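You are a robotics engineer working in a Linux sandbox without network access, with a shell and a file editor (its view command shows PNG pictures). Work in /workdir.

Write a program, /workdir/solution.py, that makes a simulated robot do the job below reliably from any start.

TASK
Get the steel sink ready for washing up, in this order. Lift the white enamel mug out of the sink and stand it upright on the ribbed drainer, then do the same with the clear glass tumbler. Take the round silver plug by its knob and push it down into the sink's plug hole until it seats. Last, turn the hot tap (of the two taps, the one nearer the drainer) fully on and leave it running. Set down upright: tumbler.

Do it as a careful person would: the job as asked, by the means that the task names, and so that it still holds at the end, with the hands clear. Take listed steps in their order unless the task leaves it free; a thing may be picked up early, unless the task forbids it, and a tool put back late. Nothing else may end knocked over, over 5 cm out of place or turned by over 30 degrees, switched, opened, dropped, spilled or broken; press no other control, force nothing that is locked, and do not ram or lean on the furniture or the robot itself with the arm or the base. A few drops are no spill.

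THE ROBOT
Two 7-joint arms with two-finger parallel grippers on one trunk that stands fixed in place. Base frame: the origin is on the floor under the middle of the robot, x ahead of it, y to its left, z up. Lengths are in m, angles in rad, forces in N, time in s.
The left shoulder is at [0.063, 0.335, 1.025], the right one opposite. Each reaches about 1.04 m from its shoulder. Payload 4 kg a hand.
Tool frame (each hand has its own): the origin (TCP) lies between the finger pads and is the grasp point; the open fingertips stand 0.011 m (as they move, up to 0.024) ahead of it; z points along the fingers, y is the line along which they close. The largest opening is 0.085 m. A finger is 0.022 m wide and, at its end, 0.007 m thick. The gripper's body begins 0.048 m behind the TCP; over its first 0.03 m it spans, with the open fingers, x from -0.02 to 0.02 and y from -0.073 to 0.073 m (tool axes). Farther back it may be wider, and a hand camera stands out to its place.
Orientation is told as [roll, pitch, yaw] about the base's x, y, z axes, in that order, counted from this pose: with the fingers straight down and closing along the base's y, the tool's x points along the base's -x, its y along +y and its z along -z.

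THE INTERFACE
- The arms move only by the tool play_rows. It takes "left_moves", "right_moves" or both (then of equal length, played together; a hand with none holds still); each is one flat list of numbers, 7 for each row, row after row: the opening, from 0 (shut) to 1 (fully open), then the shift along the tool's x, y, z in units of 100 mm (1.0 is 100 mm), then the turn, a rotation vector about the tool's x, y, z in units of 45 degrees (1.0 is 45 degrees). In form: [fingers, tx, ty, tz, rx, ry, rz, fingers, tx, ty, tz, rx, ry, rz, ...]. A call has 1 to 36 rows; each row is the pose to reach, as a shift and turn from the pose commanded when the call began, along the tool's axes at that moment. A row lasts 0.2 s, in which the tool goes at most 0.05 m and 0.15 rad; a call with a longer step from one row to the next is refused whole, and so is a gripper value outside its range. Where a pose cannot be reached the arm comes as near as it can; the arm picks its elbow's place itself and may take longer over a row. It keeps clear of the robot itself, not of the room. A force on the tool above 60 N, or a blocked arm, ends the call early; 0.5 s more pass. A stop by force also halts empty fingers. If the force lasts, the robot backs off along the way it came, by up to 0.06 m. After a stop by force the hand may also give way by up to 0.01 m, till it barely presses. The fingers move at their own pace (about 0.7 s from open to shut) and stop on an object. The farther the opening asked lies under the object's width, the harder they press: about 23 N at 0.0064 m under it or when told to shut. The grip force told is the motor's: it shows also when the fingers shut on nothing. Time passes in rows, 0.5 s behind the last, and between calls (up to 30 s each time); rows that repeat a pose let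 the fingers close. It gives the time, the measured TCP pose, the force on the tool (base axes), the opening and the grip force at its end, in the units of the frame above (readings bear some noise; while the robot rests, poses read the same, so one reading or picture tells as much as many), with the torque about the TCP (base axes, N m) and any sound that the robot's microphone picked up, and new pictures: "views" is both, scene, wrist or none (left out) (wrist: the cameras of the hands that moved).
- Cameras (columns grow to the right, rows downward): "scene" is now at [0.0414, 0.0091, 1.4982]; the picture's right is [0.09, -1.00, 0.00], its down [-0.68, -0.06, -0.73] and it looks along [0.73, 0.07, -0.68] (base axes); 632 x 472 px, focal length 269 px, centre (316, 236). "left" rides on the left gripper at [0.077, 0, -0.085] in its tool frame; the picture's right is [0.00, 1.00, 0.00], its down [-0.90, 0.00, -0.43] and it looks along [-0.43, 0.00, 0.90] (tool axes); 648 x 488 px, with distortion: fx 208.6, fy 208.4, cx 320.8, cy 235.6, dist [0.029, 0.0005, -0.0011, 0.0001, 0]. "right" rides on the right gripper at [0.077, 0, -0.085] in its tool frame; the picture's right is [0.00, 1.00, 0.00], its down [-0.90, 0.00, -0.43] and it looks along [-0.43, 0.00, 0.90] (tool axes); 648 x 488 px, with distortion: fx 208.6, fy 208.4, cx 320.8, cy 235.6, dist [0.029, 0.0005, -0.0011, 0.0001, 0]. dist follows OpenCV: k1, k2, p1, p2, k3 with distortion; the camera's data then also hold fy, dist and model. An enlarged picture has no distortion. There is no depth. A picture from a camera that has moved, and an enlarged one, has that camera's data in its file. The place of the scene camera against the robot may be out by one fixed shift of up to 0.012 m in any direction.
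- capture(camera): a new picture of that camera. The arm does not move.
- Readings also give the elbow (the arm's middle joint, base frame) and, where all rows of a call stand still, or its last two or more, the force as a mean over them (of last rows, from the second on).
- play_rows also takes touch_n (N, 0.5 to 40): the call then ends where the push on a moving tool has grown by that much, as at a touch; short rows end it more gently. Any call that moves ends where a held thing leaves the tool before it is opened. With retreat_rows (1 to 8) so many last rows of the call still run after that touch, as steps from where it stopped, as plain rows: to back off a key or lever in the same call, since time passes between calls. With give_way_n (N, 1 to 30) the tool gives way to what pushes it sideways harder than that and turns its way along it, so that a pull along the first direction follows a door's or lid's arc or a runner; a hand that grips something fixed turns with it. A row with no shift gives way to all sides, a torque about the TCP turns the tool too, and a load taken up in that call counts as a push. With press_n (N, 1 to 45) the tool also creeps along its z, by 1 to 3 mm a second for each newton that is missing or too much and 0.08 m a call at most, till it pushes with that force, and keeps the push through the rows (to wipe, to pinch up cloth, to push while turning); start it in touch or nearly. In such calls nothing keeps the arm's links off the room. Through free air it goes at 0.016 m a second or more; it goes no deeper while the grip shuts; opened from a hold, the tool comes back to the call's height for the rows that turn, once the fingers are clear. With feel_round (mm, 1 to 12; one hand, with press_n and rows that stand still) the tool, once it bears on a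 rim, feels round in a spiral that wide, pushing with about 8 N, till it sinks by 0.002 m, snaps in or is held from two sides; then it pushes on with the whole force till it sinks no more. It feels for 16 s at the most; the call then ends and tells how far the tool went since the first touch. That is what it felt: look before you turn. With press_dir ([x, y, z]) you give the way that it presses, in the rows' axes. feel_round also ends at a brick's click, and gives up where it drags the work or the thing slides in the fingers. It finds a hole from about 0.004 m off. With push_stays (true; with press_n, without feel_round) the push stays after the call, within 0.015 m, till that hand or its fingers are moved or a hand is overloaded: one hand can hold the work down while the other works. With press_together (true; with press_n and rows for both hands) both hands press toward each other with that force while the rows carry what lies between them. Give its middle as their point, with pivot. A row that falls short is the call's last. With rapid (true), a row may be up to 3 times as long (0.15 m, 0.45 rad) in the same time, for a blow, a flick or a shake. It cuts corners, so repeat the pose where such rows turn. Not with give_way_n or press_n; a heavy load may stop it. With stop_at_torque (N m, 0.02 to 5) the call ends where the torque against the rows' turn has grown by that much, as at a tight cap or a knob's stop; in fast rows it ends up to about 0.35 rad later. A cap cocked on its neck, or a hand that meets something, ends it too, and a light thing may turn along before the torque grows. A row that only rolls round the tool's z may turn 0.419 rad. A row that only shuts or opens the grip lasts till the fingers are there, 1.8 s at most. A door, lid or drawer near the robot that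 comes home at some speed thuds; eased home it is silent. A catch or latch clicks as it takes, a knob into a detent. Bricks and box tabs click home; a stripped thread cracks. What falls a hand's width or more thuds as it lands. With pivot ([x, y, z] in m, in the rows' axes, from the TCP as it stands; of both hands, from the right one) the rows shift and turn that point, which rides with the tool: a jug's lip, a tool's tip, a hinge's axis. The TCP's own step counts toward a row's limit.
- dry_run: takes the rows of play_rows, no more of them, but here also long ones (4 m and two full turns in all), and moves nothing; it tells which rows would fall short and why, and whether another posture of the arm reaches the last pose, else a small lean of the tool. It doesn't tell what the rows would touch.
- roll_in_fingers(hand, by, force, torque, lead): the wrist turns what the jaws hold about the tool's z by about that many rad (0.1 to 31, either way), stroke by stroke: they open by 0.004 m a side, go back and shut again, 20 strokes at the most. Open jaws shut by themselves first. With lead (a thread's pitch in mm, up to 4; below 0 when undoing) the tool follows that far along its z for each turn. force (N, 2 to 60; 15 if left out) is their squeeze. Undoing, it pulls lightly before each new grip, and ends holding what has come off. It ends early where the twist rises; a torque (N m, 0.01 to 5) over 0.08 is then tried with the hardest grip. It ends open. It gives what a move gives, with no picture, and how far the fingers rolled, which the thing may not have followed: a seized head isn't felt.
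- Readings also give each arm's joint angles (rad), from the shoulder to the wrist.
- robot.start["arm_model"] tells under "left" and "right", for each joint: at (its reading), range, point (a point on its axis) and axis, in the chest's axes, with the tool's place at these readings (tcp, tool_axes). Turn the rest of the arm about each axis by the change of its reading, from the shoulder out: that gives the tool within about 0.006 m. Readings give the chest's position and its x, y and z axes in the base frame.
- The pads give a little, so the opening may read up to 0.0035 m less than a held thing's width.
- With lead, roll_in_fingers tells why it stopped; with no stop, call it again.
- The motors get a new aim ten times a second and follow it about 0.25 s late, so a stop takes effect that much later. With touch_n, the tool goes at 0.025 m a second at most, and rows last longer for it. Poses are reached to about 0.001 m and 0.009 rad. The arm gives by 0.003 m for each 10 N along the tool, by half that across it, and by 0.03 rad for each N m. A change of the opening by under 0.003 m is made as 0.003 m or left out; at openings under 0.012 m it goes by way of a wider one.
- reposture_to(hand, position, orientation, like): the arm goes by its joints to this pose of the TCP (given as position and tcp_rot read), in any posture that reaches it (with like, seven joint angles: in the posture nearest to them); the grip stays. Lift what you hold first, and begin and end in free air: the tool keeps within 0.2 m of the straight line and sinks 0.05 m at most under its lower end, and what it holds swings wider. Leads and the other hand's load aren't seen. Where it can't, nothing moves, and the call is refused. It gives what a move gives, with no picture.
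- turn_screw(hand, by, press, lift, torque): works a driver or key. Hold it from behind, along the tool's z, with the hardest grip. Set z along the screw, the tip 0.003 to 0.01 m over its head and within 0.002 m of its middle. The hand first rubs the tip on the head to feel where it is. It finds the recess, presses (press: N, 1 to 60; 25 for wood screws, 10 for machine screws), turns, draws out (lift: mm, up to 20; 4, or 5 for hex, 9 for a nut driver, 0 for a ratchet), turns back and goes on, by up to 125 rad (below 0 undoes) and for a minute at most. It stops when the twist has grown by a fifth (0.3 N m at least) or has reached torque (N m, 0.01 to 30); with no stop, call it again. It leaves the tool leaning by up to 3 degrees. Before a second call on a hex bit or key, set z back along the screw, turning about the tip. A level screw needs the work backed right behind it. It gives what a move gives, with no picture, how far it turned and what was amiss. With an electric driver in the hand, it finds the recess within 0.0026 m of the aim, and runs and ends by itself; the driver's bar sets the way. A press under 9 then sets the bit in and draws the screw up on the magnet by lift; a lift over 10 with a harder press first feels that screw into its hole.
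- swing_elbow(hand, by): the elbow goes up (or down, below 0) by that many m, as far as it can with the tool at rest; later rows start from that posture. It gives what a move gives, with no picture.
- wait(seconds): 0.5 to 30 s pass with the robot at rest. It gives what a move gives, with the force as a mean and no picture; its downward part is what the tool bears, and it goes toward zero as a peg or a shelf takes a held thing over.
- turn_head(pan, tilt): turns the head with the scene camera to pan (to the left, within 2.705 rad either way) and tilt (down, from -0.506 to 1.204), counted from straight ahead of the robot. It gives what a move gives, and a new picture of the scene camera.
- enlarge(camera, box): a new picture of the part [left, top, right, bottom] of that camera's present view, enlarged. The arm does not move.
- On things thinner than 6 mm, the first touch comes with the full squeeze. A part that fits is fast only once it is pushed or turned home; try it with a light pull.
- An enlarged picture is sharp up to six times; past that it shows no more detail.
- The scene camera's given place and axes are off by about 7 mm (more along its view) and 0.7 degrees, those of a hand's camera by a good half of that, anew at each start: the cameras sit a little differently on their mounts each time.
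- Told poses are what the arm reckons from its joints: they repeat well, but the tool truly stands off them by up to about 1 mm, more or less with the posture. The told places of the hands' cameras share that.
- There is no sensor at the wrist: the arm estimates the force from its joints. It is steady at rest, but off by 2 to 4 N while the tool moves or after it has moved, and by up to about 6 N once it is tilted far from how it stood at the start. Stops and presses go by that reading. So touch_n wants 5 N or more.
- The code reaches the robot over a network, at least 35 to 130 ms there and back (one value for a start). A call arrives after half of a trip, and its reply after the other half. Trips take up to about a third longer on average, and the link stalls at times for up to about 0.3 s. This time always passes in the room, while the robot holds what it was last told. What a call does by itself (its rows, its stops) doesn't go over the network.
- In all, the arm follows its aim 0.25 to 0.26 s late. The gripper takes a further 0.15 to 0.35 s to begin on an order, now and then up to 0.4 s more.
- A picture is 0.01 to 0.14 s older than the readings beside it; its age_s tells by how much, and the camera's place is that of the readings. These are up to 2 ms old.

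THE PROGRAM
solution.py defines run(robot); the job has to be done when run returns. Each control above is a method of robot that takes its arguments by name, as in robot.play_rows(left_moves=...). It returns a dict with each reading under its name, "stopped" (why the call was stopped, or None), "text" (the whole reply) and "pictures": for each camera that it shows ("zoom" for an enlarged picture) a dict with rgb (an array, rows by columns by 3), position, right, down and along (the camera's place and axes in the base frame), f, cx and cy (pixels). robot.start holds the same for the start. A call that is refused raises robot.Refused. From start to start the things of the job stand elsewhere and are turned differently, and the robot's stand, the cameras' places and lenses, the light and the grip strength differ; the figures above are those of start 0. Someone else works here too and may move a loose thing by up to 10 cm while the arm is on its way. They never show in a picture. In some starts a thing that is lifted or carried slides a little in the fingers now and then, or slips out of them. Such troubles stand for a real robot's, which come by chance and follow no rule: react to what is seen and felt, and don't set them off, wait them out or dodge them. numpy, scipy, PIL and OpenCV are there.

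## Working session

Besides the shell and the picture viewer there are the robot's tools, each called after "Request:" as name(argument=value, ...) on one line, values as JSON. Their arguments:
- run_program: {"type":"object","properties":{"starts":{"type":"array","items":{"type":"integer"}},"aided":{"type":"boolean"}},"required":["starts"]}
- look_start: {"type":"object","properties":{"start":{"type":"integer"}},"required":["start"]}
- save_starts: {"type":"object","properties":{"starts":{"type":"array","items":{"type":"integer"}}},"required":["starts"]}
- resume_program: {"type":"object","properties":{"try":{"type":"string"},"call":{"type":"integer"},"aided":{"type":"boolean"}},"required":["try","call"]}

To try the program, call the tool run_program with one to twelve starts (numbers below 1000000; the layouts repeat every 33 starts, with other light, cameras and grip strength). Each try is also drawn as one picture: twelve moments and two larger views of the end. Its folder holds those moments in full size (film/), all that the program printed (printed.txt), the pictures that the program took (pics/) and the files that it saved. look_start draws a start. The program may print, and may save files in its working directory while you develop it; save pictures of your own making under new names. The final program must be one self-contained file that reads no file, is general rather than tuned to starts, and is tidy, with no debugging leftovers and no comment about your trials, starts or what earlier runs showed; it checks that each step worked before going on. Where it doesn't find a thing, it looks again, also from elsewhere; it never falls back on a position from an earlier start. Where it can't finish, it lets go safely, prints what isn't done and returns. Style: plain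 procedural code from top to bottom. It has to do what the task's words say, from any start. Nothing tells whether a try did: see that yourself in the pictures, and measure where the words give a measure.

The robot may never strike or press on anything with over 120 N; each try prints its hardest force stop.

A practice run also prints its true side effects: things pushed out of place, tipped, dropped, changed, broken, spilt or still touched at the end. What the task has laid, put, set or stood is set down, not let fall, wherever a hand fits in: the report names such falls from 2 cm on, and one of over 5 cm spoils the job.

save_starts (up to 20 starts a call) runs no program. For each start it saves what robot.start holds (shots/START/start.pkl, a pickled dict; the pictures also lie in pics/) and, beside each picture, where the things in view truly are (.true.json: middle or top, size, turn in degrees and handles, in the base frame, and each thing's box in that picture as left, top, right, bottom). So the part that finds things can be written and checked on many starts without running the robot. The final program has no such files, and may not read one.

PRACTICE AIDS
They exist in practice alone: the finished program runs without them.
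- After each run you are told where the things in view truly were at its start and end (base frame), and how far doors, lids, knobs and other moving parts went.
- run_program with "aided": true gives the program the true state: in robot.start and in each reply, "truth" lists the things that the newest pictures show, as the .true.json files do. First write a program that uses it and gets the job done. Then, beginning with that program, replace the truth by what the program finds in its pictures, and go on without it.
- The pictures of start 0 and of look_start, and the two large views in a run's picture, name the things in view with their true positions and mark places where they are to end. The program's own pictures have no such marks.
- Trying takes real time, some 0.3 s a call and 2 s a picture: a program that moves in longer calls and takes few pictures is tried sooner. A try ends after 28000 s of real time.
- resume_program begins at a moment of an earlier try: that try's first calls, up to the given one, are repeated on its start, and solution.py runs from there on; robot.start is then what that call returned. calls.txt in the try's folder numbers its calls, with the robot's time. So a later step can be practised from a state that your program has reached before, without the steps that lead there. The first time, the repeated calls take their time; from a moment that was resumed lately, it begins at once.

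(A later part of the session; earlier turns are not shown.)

```bash
cd /workdir && wc -l src/* && cat src/0_head.py src/1_geo.py src/2_vis.py
```

```text
   47 src/0_head.py
   56 src/1_geo.py
  181 src/2_vis.py
  187 src/3_plan.py
  106 src/4_move.py
  147 src/5_look.py
  268 src/6_task.py
  992 total
"""Get a steel sink ready for washing up.

The mug and then the tumbler go from the bowl to the drainer, the plug is pushed into
the plug hole, and the hot tap is turned fully on.

A hand's pose is the array [x, y, z, yaw, lean, roll]: the TCP in the base frame, the
bearing on which the hand camera stands out, how far the fingers lean from straight down
toward that bearing, and their roll to the side.
The sink's own frame lies under the plug hole, with x toward the taps and y toward the drainer.
"""
import heapq
import itertools
from types import SimpleNamespace

import cv2
import numpy as np
from scipy.ndimage import map_coordinates
from scipy.optimize import minimize
from scipy.spatial.transform import Rotation

# The shape of the sink unit, in its own frame. Areas are (x from, x to, y from, y to).
BOWL = (-0.268, 0.213, -0.287, 0.287)
DRAINER = (-0.260, 0.250, 0.318, 0.828)
WORKTOP = (-0.300, 0.295, -0.335, 0.875)
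BOWL_Z, DRAINER_Z, WORKTOP_Z = 0.617, 0.895, 0.902
TAP_X, TAP_Y, SPOKE_Z, CAP_Z = 0.26, 0.09, 1.076, 1.085

# The loose things: outer radius and height.
RADIUS = {"mug": 0.044, "tumbler": 0.040, "plug": 0.034}
HEIGHT = {"mug": 0.080, "tumbler": 0.092, "plug": 0.027}

# The circles by which things are told: (radius, height over the thing's foot, weight).
# A weight below 0 stands for a circle that the thing does not have.
CIRCLES = {
    "mug": [(0.0435, 0.079, 0.7), (0.039, 0.078, 0.35), (0.029, 0.078, -0.2)],
    "tumbler": [(0.0382, 0.091, 1.1), (0.0448, 0.091, -0.5), (0.026, 0.091, -0.2)],
    "plug": [(0.033, 0.006, 0.55), (0.027, 0.008, 0.45), (0.009, 0.026, 0.25)],
    "plug hole": [(0.045, 0.001, 0.4), (0.0308, 0.001, 0.4), (0.020, 0.001, 0.3)],
}

# The robot.
SIDE = {"left": 1, "right": -1}
UPPER_ARM, FOREARM, WRIST_TO_TCP = 0.421, 0.314, 0.31
LONGEST_STRETCH = 0.722
FULL_OPENING, PINCH_OPENING = 0.085, 0.044
FINGERS_DOWN = np.diag([1.0, -1.0, -1.0])


# ---------------------------------------------------------------- geometry

def wrap(angle):
    return (angle + np.pi) % (2 * np.pi) - np.pi


def turn_z(angle):
    return Rotation.from_euler("z", angle).as_matrix()


def bearing(angle):
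    """The level unit vector(s) on that bearing."""
    return np.stack([np.cos(angle), np.sin(angle), np.zeros_like(angle)], axis=-1)


def from_sink(sink, points):
    return np.asarray(points, float) @ turn_z(sink[2]).T + [sink[0], sink[1], 0.0]


def to_sink(sink, points):
    return (np.asarray(points, float) - [sink[0], sink[1], 0.0]) @ turn_z(sink[2])


def depth_inside(area, points, corner=0.05):
    """How far points of the sink's frame lie inside an area with round corners (below 0: outside)."""
    x = np.abs(points[..., 0] - (area[0] + area[1]) / 2) - (area[1] - area[0]) / 2 + corner
    y = np.abs(points[..., 1] - (area[2] + area[3]) / 2) - (area[3] - area[2]) / 2 + corner
    return corner - np.hypot(np.maximum(x, 0), np.maximum(y, 0)) - np.minimum(np.maximum(x, y), 0)


def level_distance(a, b):
    return np.linalg.norm(np.asarray(a)[..., :2] - np.asarray(b)[..., :2], axis=-1)


def grid(*axes):
    return np.array(list(itertools.product(*axes)), float)


def tool_axes(poses):
    """The tool's x, y and z axes, as columns, at one pose or many."""
    return Rotation.from_euler("ZYX", np.asarray(poses)[..., 3:] * [1, -1, 1]).as_matrix() @ FINGERS_DOWN


def pose_of(position, axes, near_yaw):
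    yaw, pitch, roll = Rotation.from_matrix(axes @ FINGERS_DOWN).as_euler("ZYX")
    return np.array([*position, near_yaw + wrap(yaw - near_yaw), -pitch, roll])


def shifted(poses, by):
    return poses + np.append(by, np.zeros(3))


def raised(poses, by):
    return shifted(poses, [0, 0, by])


# ---------------------------------------------------------------- reading pictures

def project(picture, points):
    """Pixel columns and rows of base-frame points in a picture without distortion."""
    offset = np.asarray(points, float) - picture["position"]
    depth = np.maximum(offset @ picture["along"], 1e-4)
    return (picture["cx"] + picture["f"] * (offset @ picture["right"]) / depth,
            picture["cy"] + picture["f"] * (offset @ picture["down"]) / depth)


def pixel_at_height(picture, column, row, z):
    ray = (picture["along"] + picture["right"] * (column - picture["cx"]) / picture["f"]
           + picture["down"] * (row - picture["cy"]) / picture["f"])
    return picture["position"] + ray * (z - picture["position"][2]) / ray[2]


def brightness(picture, blur=0.7):
    """Log brightness, in which an edge counts the same in shade as in glare."""
    grey = picture["rgb"].astype(np.float32).mean(axis=2)
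    return np.log(cv2.GaussianBlur(grey, (0, 0), blur) + 25.0)


def sample(image, picture, points):
    columns, rows = project(picture, points)
    return map_coordinates(image, [rows, columns], order=1, mode="nearest")


def top_view(image, picture, middle, half, cell):
    """The image as seen straight from above on the level plane through middle (rows: x, columns: y)."""
    ticks = np.arange(-round(half / cell), round(half / cell) + 1) * cell
    x, y = np.meshgrid(middle[0] + ticks, middle[1] + ticks, indexing="ij")
    columns, rows = project(picture, np.dstack([x, y, np.full_like(x, middle[2])]))
    pixels_per_cell = cell * picture["f"] / np.linalg.norm(middle - picture["position"])
    if pixels_per_cell > 1.5:
        image = cv2.GaussianBlur(image, (0, 0), 0.45 * pixels_per_cell)
    return cv2.remap(image, columns.astype(np.float32), rows.astype(np.float32), cv2.INTER_LINEAR,
                     borderMode=cv2.BORDER_CONSTANT, borderValue=float("nan"))


def edge_field(view, faint):
    """Edge directions as (cos, sin) of the doubled angle; faint edges count nearly like strong ones."""
    along_x, along_y = (np.nan_to_num(g) for g in np.gradient(view))
    xx, yy, xy = (cv2.GaussianBlur(a, (0, 0), 0.9) for a in (along_x ** 2, along_y ** 2, along_x * along_y))
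    strength = xx + yy + faint ** 2
    return np.dstack([(xx - yy) / strength, 2 * xy / strength]).astype(np.float32)


def outline_scores(field, points, normals, cell):
    """For each cell of an edge field: how well the outline fits when laid there (1 at best)."""
    reach = int(np.abs(points[:, :2]).max() / cell) + 2
    kernel = np.zeros((2 * reach + 1, 2 * reach + 1, 2), np.float32)
    spots = points[:, :2] / cell + reach
    doubled = np.stack([np.cos(2 * normals), np.sin(2 * normals)], axis=1) / len(points)
    for corner in grid((0, 1), (0, 1)):
        cells = (np.floor(spots) + corner).astype(int)
        share = np.prod(1 - np.abs(spots - cells), axis=1)
        np.add.at(kernel, (cells[:, 0], cells[:, 1]), doubled * share[:, None])
    return sum(cv2.filter2D(field[..., k], -1, kernel[..., k], borderType=cv2.BORDER_CONSTANT) for k in (0, 1))


def peak(scores, middle, cell):
    """The best score of a map that is centred on middle, and its place."""
    best = np.array(np.unravel_index(np.argmax(scores), scores.shape))
    return scores.max(), middle + np.append((best - len(scores) // 2) * cell, 0.0)


def sink_outline():
    """Points on the edges of the sink's top and on the drainer's ribs, with their normals."""
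    points, normals = [], []
    for x0, x1, y0, y1 in (BOWL, DRAINER, WORKTOP):
        for edge, normal in ((grid((x0, x1), np.arange(y0 + 0.04, y1 - 0.04, 0.003), [0]), 0.0),
                             (grid(np.arange(x0 + 0.04, x1 - 0.04, 0.003), (y0, y1), [0]), np.pi / 2)):
            points.append(edge)
            normals.append(np.full(len(edge), normal))
    ribs = grid(np.linspace(-0.222, 0.180, 10), np.arange(0.34, 0.80, 0.015), [0])
    return np.vstack(points + [ribs]), np.concatenate(normals + [np.zeros(len(ribs))])


def match_sink(picture, middle, half, cell, yaws):
    """The best fit of the sink's outline in a picture: its score and the sink's (x, y, yaw)."""
    field = edge_field(top_view(brightness(picture, 0.5), picture, middle, half, cell), 0.02)
    points, normals = sink_outline()
    centre = points.mean(axis=0)
    fits = []
    for yaw in yaws:
        score, place = peak(outline_scores(field, (points - centre) @ turn_z(yaw).T, normals + yaw, cell),
                            middle, cell)
        fits.append((score, np.append((place - turn_z(yaw) @ centre)[:2], yaw)))
    return max(fits, key=lambda fit: fit[0])


def circle_scores(picture, name, middle, half, cell):
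    """For each spot within half of middle: how well the thing's circles show if its foot stands there."""
    image = brightness(picture)
    angles = np.linspace(0, 2 * np.pi, 360, endpoint=False)
    total = 0.0
    for radius, height, weight in CIRCLES[name]:
        border = int(radius / cell) + 3
        view = top_view(image, picture, middle + [0, 0, height], (round(half / cell) + border) * cell, cell)
        scores = outline_scores(edge_field(view, 0.02), radius * bearing(angles), angles, cell)
        total = total + weight * scores[border:-border, border:-border]
    return total


def edge_agreement(field, points, normals, cell):
    """How well an edge field's edges at points (from its middle) lie across the given normals."""
    spots = [points[..., k] / cell + len(field) // 2 for k in (0, 1)]
    cos, sin = (map_coordinates(field[..., k], spots, order=1) for k in (0, 1))
    return cos * np.cos(2 * normals) + sin * np.sin(2 * normals)


def bar_scores(picture, middle, radii, half_width, angles):
    """For each angle: how well the two sides of a level bar show that points away from middle."""
    cell = 0.0005
    field = edge_field(top_view(brightness(picture), picture, middle, radii[1] + 0.01, cell), 0.015)
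    sides = grid(np.linspace(*radii, 12), (-half_width, half_width))
    angles = angles[:, None]
    points = sides[:, :1] * bearing(angles) + sides[:, 1:] * bearing(angles + np.pi / 2)
    return edge_agreement(field, points, angles + np.pi / 2, cell).mean(axis=1)


def handle_scores(picture, foot, angles):
    """For each bearing: how well a short, light bar shows beside a mug that stands at foot."""
    middle = foot + [0, 0, 0.06]
    spine = middle + np.linspace(0.052, 0.07, 6)[:, None] * bearing(angles[:, None])
    light = sample(brightness(picture), picture, spine).mean(axis=1)
    return (bar_scores(picture, middle, (0.052, 0.071), 0.007, angles)
            - 0.5 * np.maximum(bar_scores(picture, middle, (0.082, 0.1), 0.007, angles), 0)
            - np.clip(np.median(light) - light - 0.5, 0, 0.6))


def vessel_kind(picture, foot):
    """Which of the two vessels stands at foot, by the size of its rim."""
    return max(("mug", "tumbler"), key=lambda name: circle_scores(picture, name, foot, 0.02, 0.0012).max())


def find_cap(picture, near, within):
    """The middle of the hot tap's red cap if it shows that close to near, else None."""
    rgb = cv2.GaussianBlur(picture["rgb"].astype(np.float32), (0, 0), 0.8) + 15
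    redness = rgb[..., 0] / rgb[..., 1:].max(axis=2)
    mask = (redness > max(1.3, np.sqrt(redness.max()))).astype(np.uint8)
    _, _, stats, middles = cv2.connectedComponentsWithStats(mask)
    for blob in 1 + np.argsort(-stats[1:, cv2.CC_STAT_AREA]):
        place = pixel_at_height(picture, *middles[blob], CAP_Z)
        if stats[blob, cv2.CC_STAT_AREA] > 15 and level_distance(place, near) < within:
            return place
    return None


def spoke_bearing(picture, hub):
    """The bearing, within a quarter turn, of the four spokes of a tap head."""
    angles = np.radians(np.arange(0, 360, 0.5))
    scores = bar_scores(picture, hub, (0.017, 0.03), 0.0045, angles).reshape(4, -1).mean(axis=0)
    return angles[np.argmax(scores)]


def camera_shift(picture, tcp, axes, opening):
    """How far the hand camera truly sits off its given place (tool axes), from where the open fingertips show."""
    slope_down, slope_right = np.gradient(cv2.GaussianBlur(brightness(picture, 0.5), (0, 0), 1.8))
    points, normals = [], []
    for side in (-1, 1):
        for ends in ([[0.007, 0, 0.011], [-0.007, 0, 0.011]],
                     [[-0.011, 0, 0.006], [-0.011, 0, -0.020]],
                     [[0.0103, 0.006, 0.0093], [0.0103, 0.001, 0.0093]]):
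            edge = np.linspace(*((np.array(ends) + [0, opening / 2, 0]) * [1, side, 1]), 10)
            columns, rows = project(picture, tcp + edge @ axes.T)
            outward = side * np.array([rows[0] - rows[-1], columns[-1] - columns[0]])
            points.append(edge)
            normals += [outward / np.linalg.norm(outward)] * len(edge)
    points, normals = np.vstack(points), np.array(normals)
    shift = np.zeros(3)
    for span, count in ((0.013, 41), (0.0012, 13)):
        shifts = shift + grid(*[np.linspace(-span, span, count)] * 3)
        places = tcp + (points - shifts[:, None]) @ axes.T
        slope = (sample(slope_right, picture, places) * normals[:, 0]
                 + sample(slope_down, picture, places) * normals[:, 1])
        contrast = (np.sign(slope) * np.sqrt(np.abs(slope))).mean(axis=1)
        shift = shifts[np.argmax(contrast)]
    return contrast.max(), shift
```

```bash
cd /workdir && cat src/3_plan.py src/4_move.py
```

```text
# ---------------------------------------------------------------- reach and room

def shoulder(hand):
    return np.array([0.063, 0.335 * SIDE[hand], 1.025])


def arm_bearing(hand, points):
    offset = np.asarray(points)[..., :3] - shoulder(hand)
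    return np.arctan2(offset[..., 1], offset[..., 0])


def make_poses(hand, points, yaws, leans, in_tool):
    """Poses that bring the tool-frame point in_tool to the given points, with the wrist least twisted."""
    poses = np.zeros((len(yaws), 6))
    poses[:, 3], poses[:, 4] = yaws, leans
    poses[:, :3] = points - tool_axes(poses) @ in_tool
    ahead = arm_bearing(hand, poses)
    poses[:, 3] = ahead + wrap(yaws - ahead)
    return poses


def posture(hand, poses):
    """Wrists, elbows (taken to be up), how far the arm is stretched, and which of the poses it can reach."""
    pointing = tool_axes(poses)[:, :, 2]
    wrist = poses[:, :3] - WRIST_TO_TCP * pointing
    stretch = np.linalg.norm(wrist - shoulder(hand), axis=1)
    out = (wrist - shoulder(hand)) / stretch[:, None]
    up = [0, 0, 1] - out * out[:, 2:]
    up /= np.linalg.norm(up, axis=1, keepdims=True)
    along = np.minimum((stretch ** 2 + UPPER_ARM ** 2 - FOREARM ** 2) / (2 * stretch), UPPER_ARM)[:, None]
    elbow = shoulder(hand) + along * out + np.sqrt(UPPER_ARM ** 2 - along ** 2) * up
    bend = np.arccos(np.clip(np.sum((wrist - elbow) * pointing, axis=1) / FOREARM, -1, 1))
    twist = np.abs(poses[:, 3] - arm_bearing(hand, wrist))
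    return wrist, elbow, stretch, (stretch > 0.3) & (stretch < LONGEST_STRETCH) & (bend < 1.97) & (twist < 2.5)


def hand_balls(opening):
    """Balls (x, y, z, radius) in the tool's frame that cover fingers, gripper, cameras and wrist."""
    balls = [(0, 0, -0.075, 0.028), (0.083, 0, -0.098, 0.028)]
    balls += [(0, 0, z, 0.047) for z in np.arange(-0.115, -0.34, -0.035)]
    balls += [(0.058, y, -0.15, 0.024) for y in (-0.033, 0, 0.033)]
    for side in (-1, 1):
        balls += [(0, side * (opening / 2 + 0.003), 0.010, 0.012), (0, side * (opening / 2 + 0.006), -0.012, 0.013),
                  (0, side * (opening / 2 + 0.014), -0.035, 0.018), (0, side * (0.03 + 0.3 * opening), -0.062, 0.02)]
    return np.array(balls)


def room_around(job, points, skip):
    """Distance from base-frame points to the sink, the wall, the taps and the loose things but skip."""
    local = to_sink(job.sink, points)
    x, y, z = np.moveaxis(local, -1, 0)
    inside = depth_inside(BOWL, local)
    top = np.where(depth_inside(DRAINER, local) > 0.01, DRAINER_Z, WORKTOP_Z)
    gaps = [np.where(z > top, np.hypot(np.maximum(inside, 0), z - top), np.minimum(inside, z - BOWL_Z)),
            WORKTOP[1] + 0.01 - x,
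            np.hypot(np.hypot(x - TAP_X, np.abs(y) - TAP_Y), np.maximum(z - SPOKE_Z + 0.01, 0)) - 0.04,
            np.hypot(np.hypot(x - np.clip(x, 0.115, TAP_X), np.abs(y) - TAP_Y), z - np.clip(z, 1.0, 1.03)) - 0.02]
    for name, thing in job.things.items():
        if name != skip:
            posts = [(thing.foot, RADIUS[name])]
            if name == "mug":
                posts.append((thing.foot, 0.076) if thing.handle is None
                             else (thing.foot + 0.058 * bearing(thing.handle), 0.018))
            for foot, radius in posts:
                beside, over = level_distance(points, foot) - radius, z - foot[2] - HEIGHT[name]
                gaps.append(np.where(over > 0, np.hypot(np.maximum(beside, 0), over), beside))
    return np.min(gaps, axis=0)


def clearance(job, hand, poses, balls, skip=None):
    """The least room around the balls and the forearm at each pose; -1 where it is out of reach."""
    wrist, elbow, _, reached = posture(hand, poses)
    result = np.full(len(poses), -1.0)
    if reached.any():
        poses, wrist, elbow = poses[reached], wrist[reached], elbow[reached]
        middles = poses[:, None, :3] + np.einsum("nij,mj->nmi", tool_axes(poses), balls[:, :3])
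        points = np.concatenate([middles, np.linspace(wrist, elbow, 8, axis=1)], axis=1)
        result[reached] = (room_around(job, points, skip) - np.append(balls[:, 3], [0.047] * 8)).min(axis=1)
    return result


def strain(job, hand, poses, balls, skip=None, least=0.006):
    """A cost for each pose that grows with tight room, a stretched arm and a twisted wrist."""
    room = clearance(job, hand, poses, balls, skip)
    stretch = posture(hand, poses)[2]
    cost = (25 * np.maximum(0.035 - room, 0) + 8 * np.maximum(stretch - 0.695, 0)
            + 0.06 * np.abs(poses[:, 3] - arm_bearing(hand, poses)))
    return np.where(room > least, cost, np.inf)


def find_route(job, start, goal, balls, skip):
    """Poses to go through from start to goal that keep hand and load clear, or None."""
    hubs = from_sink(job.sink, grid((-0.16, -0.04), (-0.12, 0.0, 0.14, 0.34), (0.85, 1.03, 1.1, 1.16)))
    nodes = [start, goal]
    for end in (start, goal):
        nodes += [raised(end, z - end[2]) for z in (0.83, 0.9, 1.03, 1.1, 1.16) if z > end[2]]
        nodes += [np.append(hub, end[3:]) for hub in hubs]
    nodes = np.array(nodes)
    room = clearance(job, job.hand, nodes, balls, skip)

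    def length(a, b):
        return np.linalg.norm((nodes[a] - nodes[b]) * [1, 1, 1, 0.15, 0.25, 0.25])

    for margin in (0.03, 0.012):
        queue, done = [(0.0, 0.0, [0])], set()
        while queue:
            _, gone, path = heapq.heappop(queue)
            here = path[-1]
            if here in done:
                continue
            if len(path) > 1:
                leg = np.linspace(nodes[path[-2]], nodes[here], int(length(path[-2], here) / 0.01) + 2)
                needed = max(min(margin, room[path[-2]], room[here]) - 0.004, -0.5)
                if clearance(job, job.hand, leg[1:], balls, skip).min() < needed:
                    continue
            if here == 1:
                return list(nodes[path[1:]])
            done.add(here)
            for node in range(1, len(nodes)):
                if node not in done and (node == 1 or room[node] > margin):
                    cost = gone + length(here, node) + 0.03
                    heapq.heappush(queue, (cost + length(node, 1), cost, path + [node]))
    return None


def foot_in_tool(name, side, lean):
    """Where a thing's foot is in the tool's frame: the plug is pinched by its knob, a vessel by its wall."""
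    up = np.array([np.sin(lean), 0, -np.cos(lean)])
    if name == "plug":
        return np.array([-0.004 * lean, 0, 0.013 + 0.003 * lean]) - 0.022 * up
    return np.array([0, side * (RADIUS[name] - 0.003), 0]) - (HEIGHT[name] - 0.02) * up


def end_strain(job, hand, poses, name):
    """The strain of coming straight down on a thing, or with it, at each pose."""
    balls = hand_balls(PINCH_OPENING)
    return np.maximum(strain(job, hand, poses, balls[balls[:, 2] < -0.02], name),
                      strain(job, hand, raised(poses, 0.08), balls, name))


def plan_carry(job, name, foot, spots, spot_costs, steepest=0.6):
    """The easiest way to take a thing that stands at foot and stand it on one of the spots, or None."""
    yaws = np.radians(np.arange(0, 360, 10.0))
    spot_of, turn_of = grid(range(len(spots)), range(0, len(yaws), 2)).astype(int).T
    handle = job.things[name].handle if foot is job.things[name].foot else None
    sides = (0,) if name == "plug" else (-1, 1)
    best = None
    for lean, hand, side in itertools.product(np.arange(0, steepest + 0.01, 0.075), SIDE, sides):
        held = foot_in_tool(name, side, lean)
        takes = make_poses(hand, foot, yaws, lean, held)
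        take_costs = end_strain(job, hand, takes, name) + 1.2 * lean + 0.05 * (hand != job.hand)
        if handle is not None:
            apart = np.abs(wrap(yaws + side * np.pi / 2 - handle))
            take_costs += np.where(apart < 0.8, np.inf, 0.4 * np.maximum(1.3 - apart, 0))
        if take_costs.min() >= (best.cost if best else np.inf):
            continue
        puts = make_poses(hand, spots[spot_of], yaws[turn_of], lean, held)
        put_costs = end_strain(job, hand, puts, name) + spot_costs[spot_of]
        take = takes[np.argmin(take_costs)]
        put_costs += 0.03 * np.abs(puts[:, 3] - take[3])
        cost = take_costs.min() + put_costs.min()
        if cost < (best.cost if best else np.inf):
            choice = np.argmin(put_costs)
            best = SimpleNamespace(cost=cost, hand=hand, held=held, take=take, put=puts[choice],
                                   spot=spots[spot_of[choice]])
    return best


def plan_view(job, target, eye, half):
    """The hand and pose whose camera comes nearest to eye and sees half around target past the fingers."""
    options = grid(np.linspace(-0.16, 0.12, 8), np.linspace(-0.12, 0.12, 7),
                   np.radians(np.arange(-90, 91, 30)), np.arange(0, 0.8, 0.15))
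    eyes = eye + np.pad(options[:, :2], ((0, 0), (0, 1))) @ turn_z(job.sink[2]).T
    choices = []
    for hand in SIDE:
        poses = make_poses(hand, eyes, options[:, 2] + job.sink[2], options[:, 3], job.mounts[hand]["position"])
        sight = np.einsum("nji,nj->ni", tool_axes(poses), target - eyes)
        toward_fingers = np.arctan2(half - sight[:, 0], sight[:, 2])
        costs = (strain(job, hand, poses, hand_balls(FULL_OPENING), least=0.025) + 4 * level_distance(eyes, eye)
                 + 3 * np.maximum(toward_fingers - 0.58, 0) + 0.1 * options[:, 3] + 0.35 * (hand != job.hand))
        choices.append((costs.min(), hand, poses[np.argmin(costs)]))
    cost, hand, pose = min(choices, key=lambda choice: choice[0])
    if np.isinf(cost):
        raise RuntimeError("no hand can get a view of the place")
    return hand, pose


# ---------------------------------------------------------------- moving

def reading(job, what):
    return np.array(job.readings[f"{job.hand}_{what}"])


def present_pose(job):
    """The working hand's pose; its yaw is counted on through the twist of the last joint."""
    model = job.robot.start["arm_model"][job.hand]
    sense = -np.sign(np.dot(model["axis"][6], model["tool_axes"][2]))
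    position = reading(job, "position")
    axes = Rotation.from_euler("xyz", reading(job, "tcp_rot")).as_matrix() @ np.diag([-1.0, 1.0, -1.0])
    return pose_of(position, axes, arm_bearing(job.hand, position) + sense * reading(job, "joint angles")[6])


def play(job, poses, **options):
    """Play one row for each pose with the working hand. Returns why the call was stopped, or None."""
    start = present_pose(job)
    axes = tool_axes(start)
    poses = np.array(poses)
    shifts = (poses[:, :3] - start[:3]) @ axes / 0.1
    turns = Rotation.from_matrix(axes.T @ tool_axes(poses)).as_rotvec() / (np.pi / 4)
    fingers = np.full((len(poses), 1), job.opening[job.hand] / FULL_OPENING)
    options[f"{job.hand}_moves"] = np.hstack([fingers, shifts, turns]).ravel().tolist()
    job.readings = job.robot.play_rows(**options)
    return job.readings["stopped"]


def move(job, goal, step=0.04):
    """Go straight to a pose, starting and stopping softly, at no more than step a row."""
    while True:
        start = present_pose(job)
        rows = max(np.linalg.norm(goal[:3] - start[:3]) / step, np.abs(goal[3:] - start[3:]).sum() / (3.4 * step))
        part = min(1.0, 33 / max(rows, 1e-6))
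        count = int(np.ceil(rows * part)) + 2
        speeds = np.minimum(np.minimum(np.arange(count), np.arange(count)[::-1]) + 1, 3)
        stopped = play(job, start + np.outer(part * np.cumsum(speeds) / speeds.sum(), goal - start))
        if stopped:
            raise RuntimeError(stopped)
        if part == 1.0:
            break
    if np.linalg.norm(reading(job, "position") - goal[:3]) > 0.015:
        raise RuntimeError("the hand fell short of its pose")


def feel_toward(job, goal, force, step=0.004):
    """Go slowly toward a pose until the hand meets that force. Returns whether it did."""
    start = present_pose(job)
    count = int(np.clip(np.linalg.norm(goal[:3] - start[:3]) / step + 1, 2, 36))
    return play(job, np.linspace(start, goal, count + 1)[1:], touch_n=force) is not None


def set_fingers(job, opening):
    job.opening[job.hand] = opening
    play(job, [present_pose(job)])


def travel(job, goal, skip=None):
    """Go to a pose by a clear route, with whatever the hand holds."""
    balls = hand_balls(max(job.opening[job.hand], float(reading(job, "grip_width"))))
    if job.load:
        balls, skip = np.vstack([balls, job.load.balls]), job.load.name
    route = find_route(job, present_pose(job), goal, balls, skip)
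    if route is None:
        raise RuntimeError("there is no clear way for the hand")
    for pose in route:
        move(job, pose, 0.025 if job.load else 0.04)


def rest_pose(hand):
    return np.array([0.15, 0.68 * SIDE[hand], 1.22, 1.3 * SIDE[hand], 0.2, 0])


def ready_pose(hand):
    return np.array([0.42, 0.42 * SIDE[hand], 1.2, 0.25 * SIDE[hand], 0.1, 0])


def clear_the_view(job):
    """Swing both hands out to the sides, turning their cameras outward."""
    for hand in SIDE:
        job.hand = hand
        start, ready = present_pose(job), ready_pose(hand)
        ready[3] += (start[3] - arm_bearing(hand, start)) / 2
        ready[4] = 0
        move(job, ready)
        move(job, rest_pose(hand))
    job.hand = None


def put_hand_away(job):
    if job.hand:
        travel(job, ready_pose(job.hand))
        move(job, rest_pose(job.hand))
        job.hand = None


def use_hand(job, hand):
    """Make that hand the working one; the other rests out of the way."""
    if hand != job.hand:
        put_hand_away(job)
        job.hand = hand
        move(job, ready_pose(hand))
    if hand not in job.camera_shifts:
        true_up_camera(job)
```

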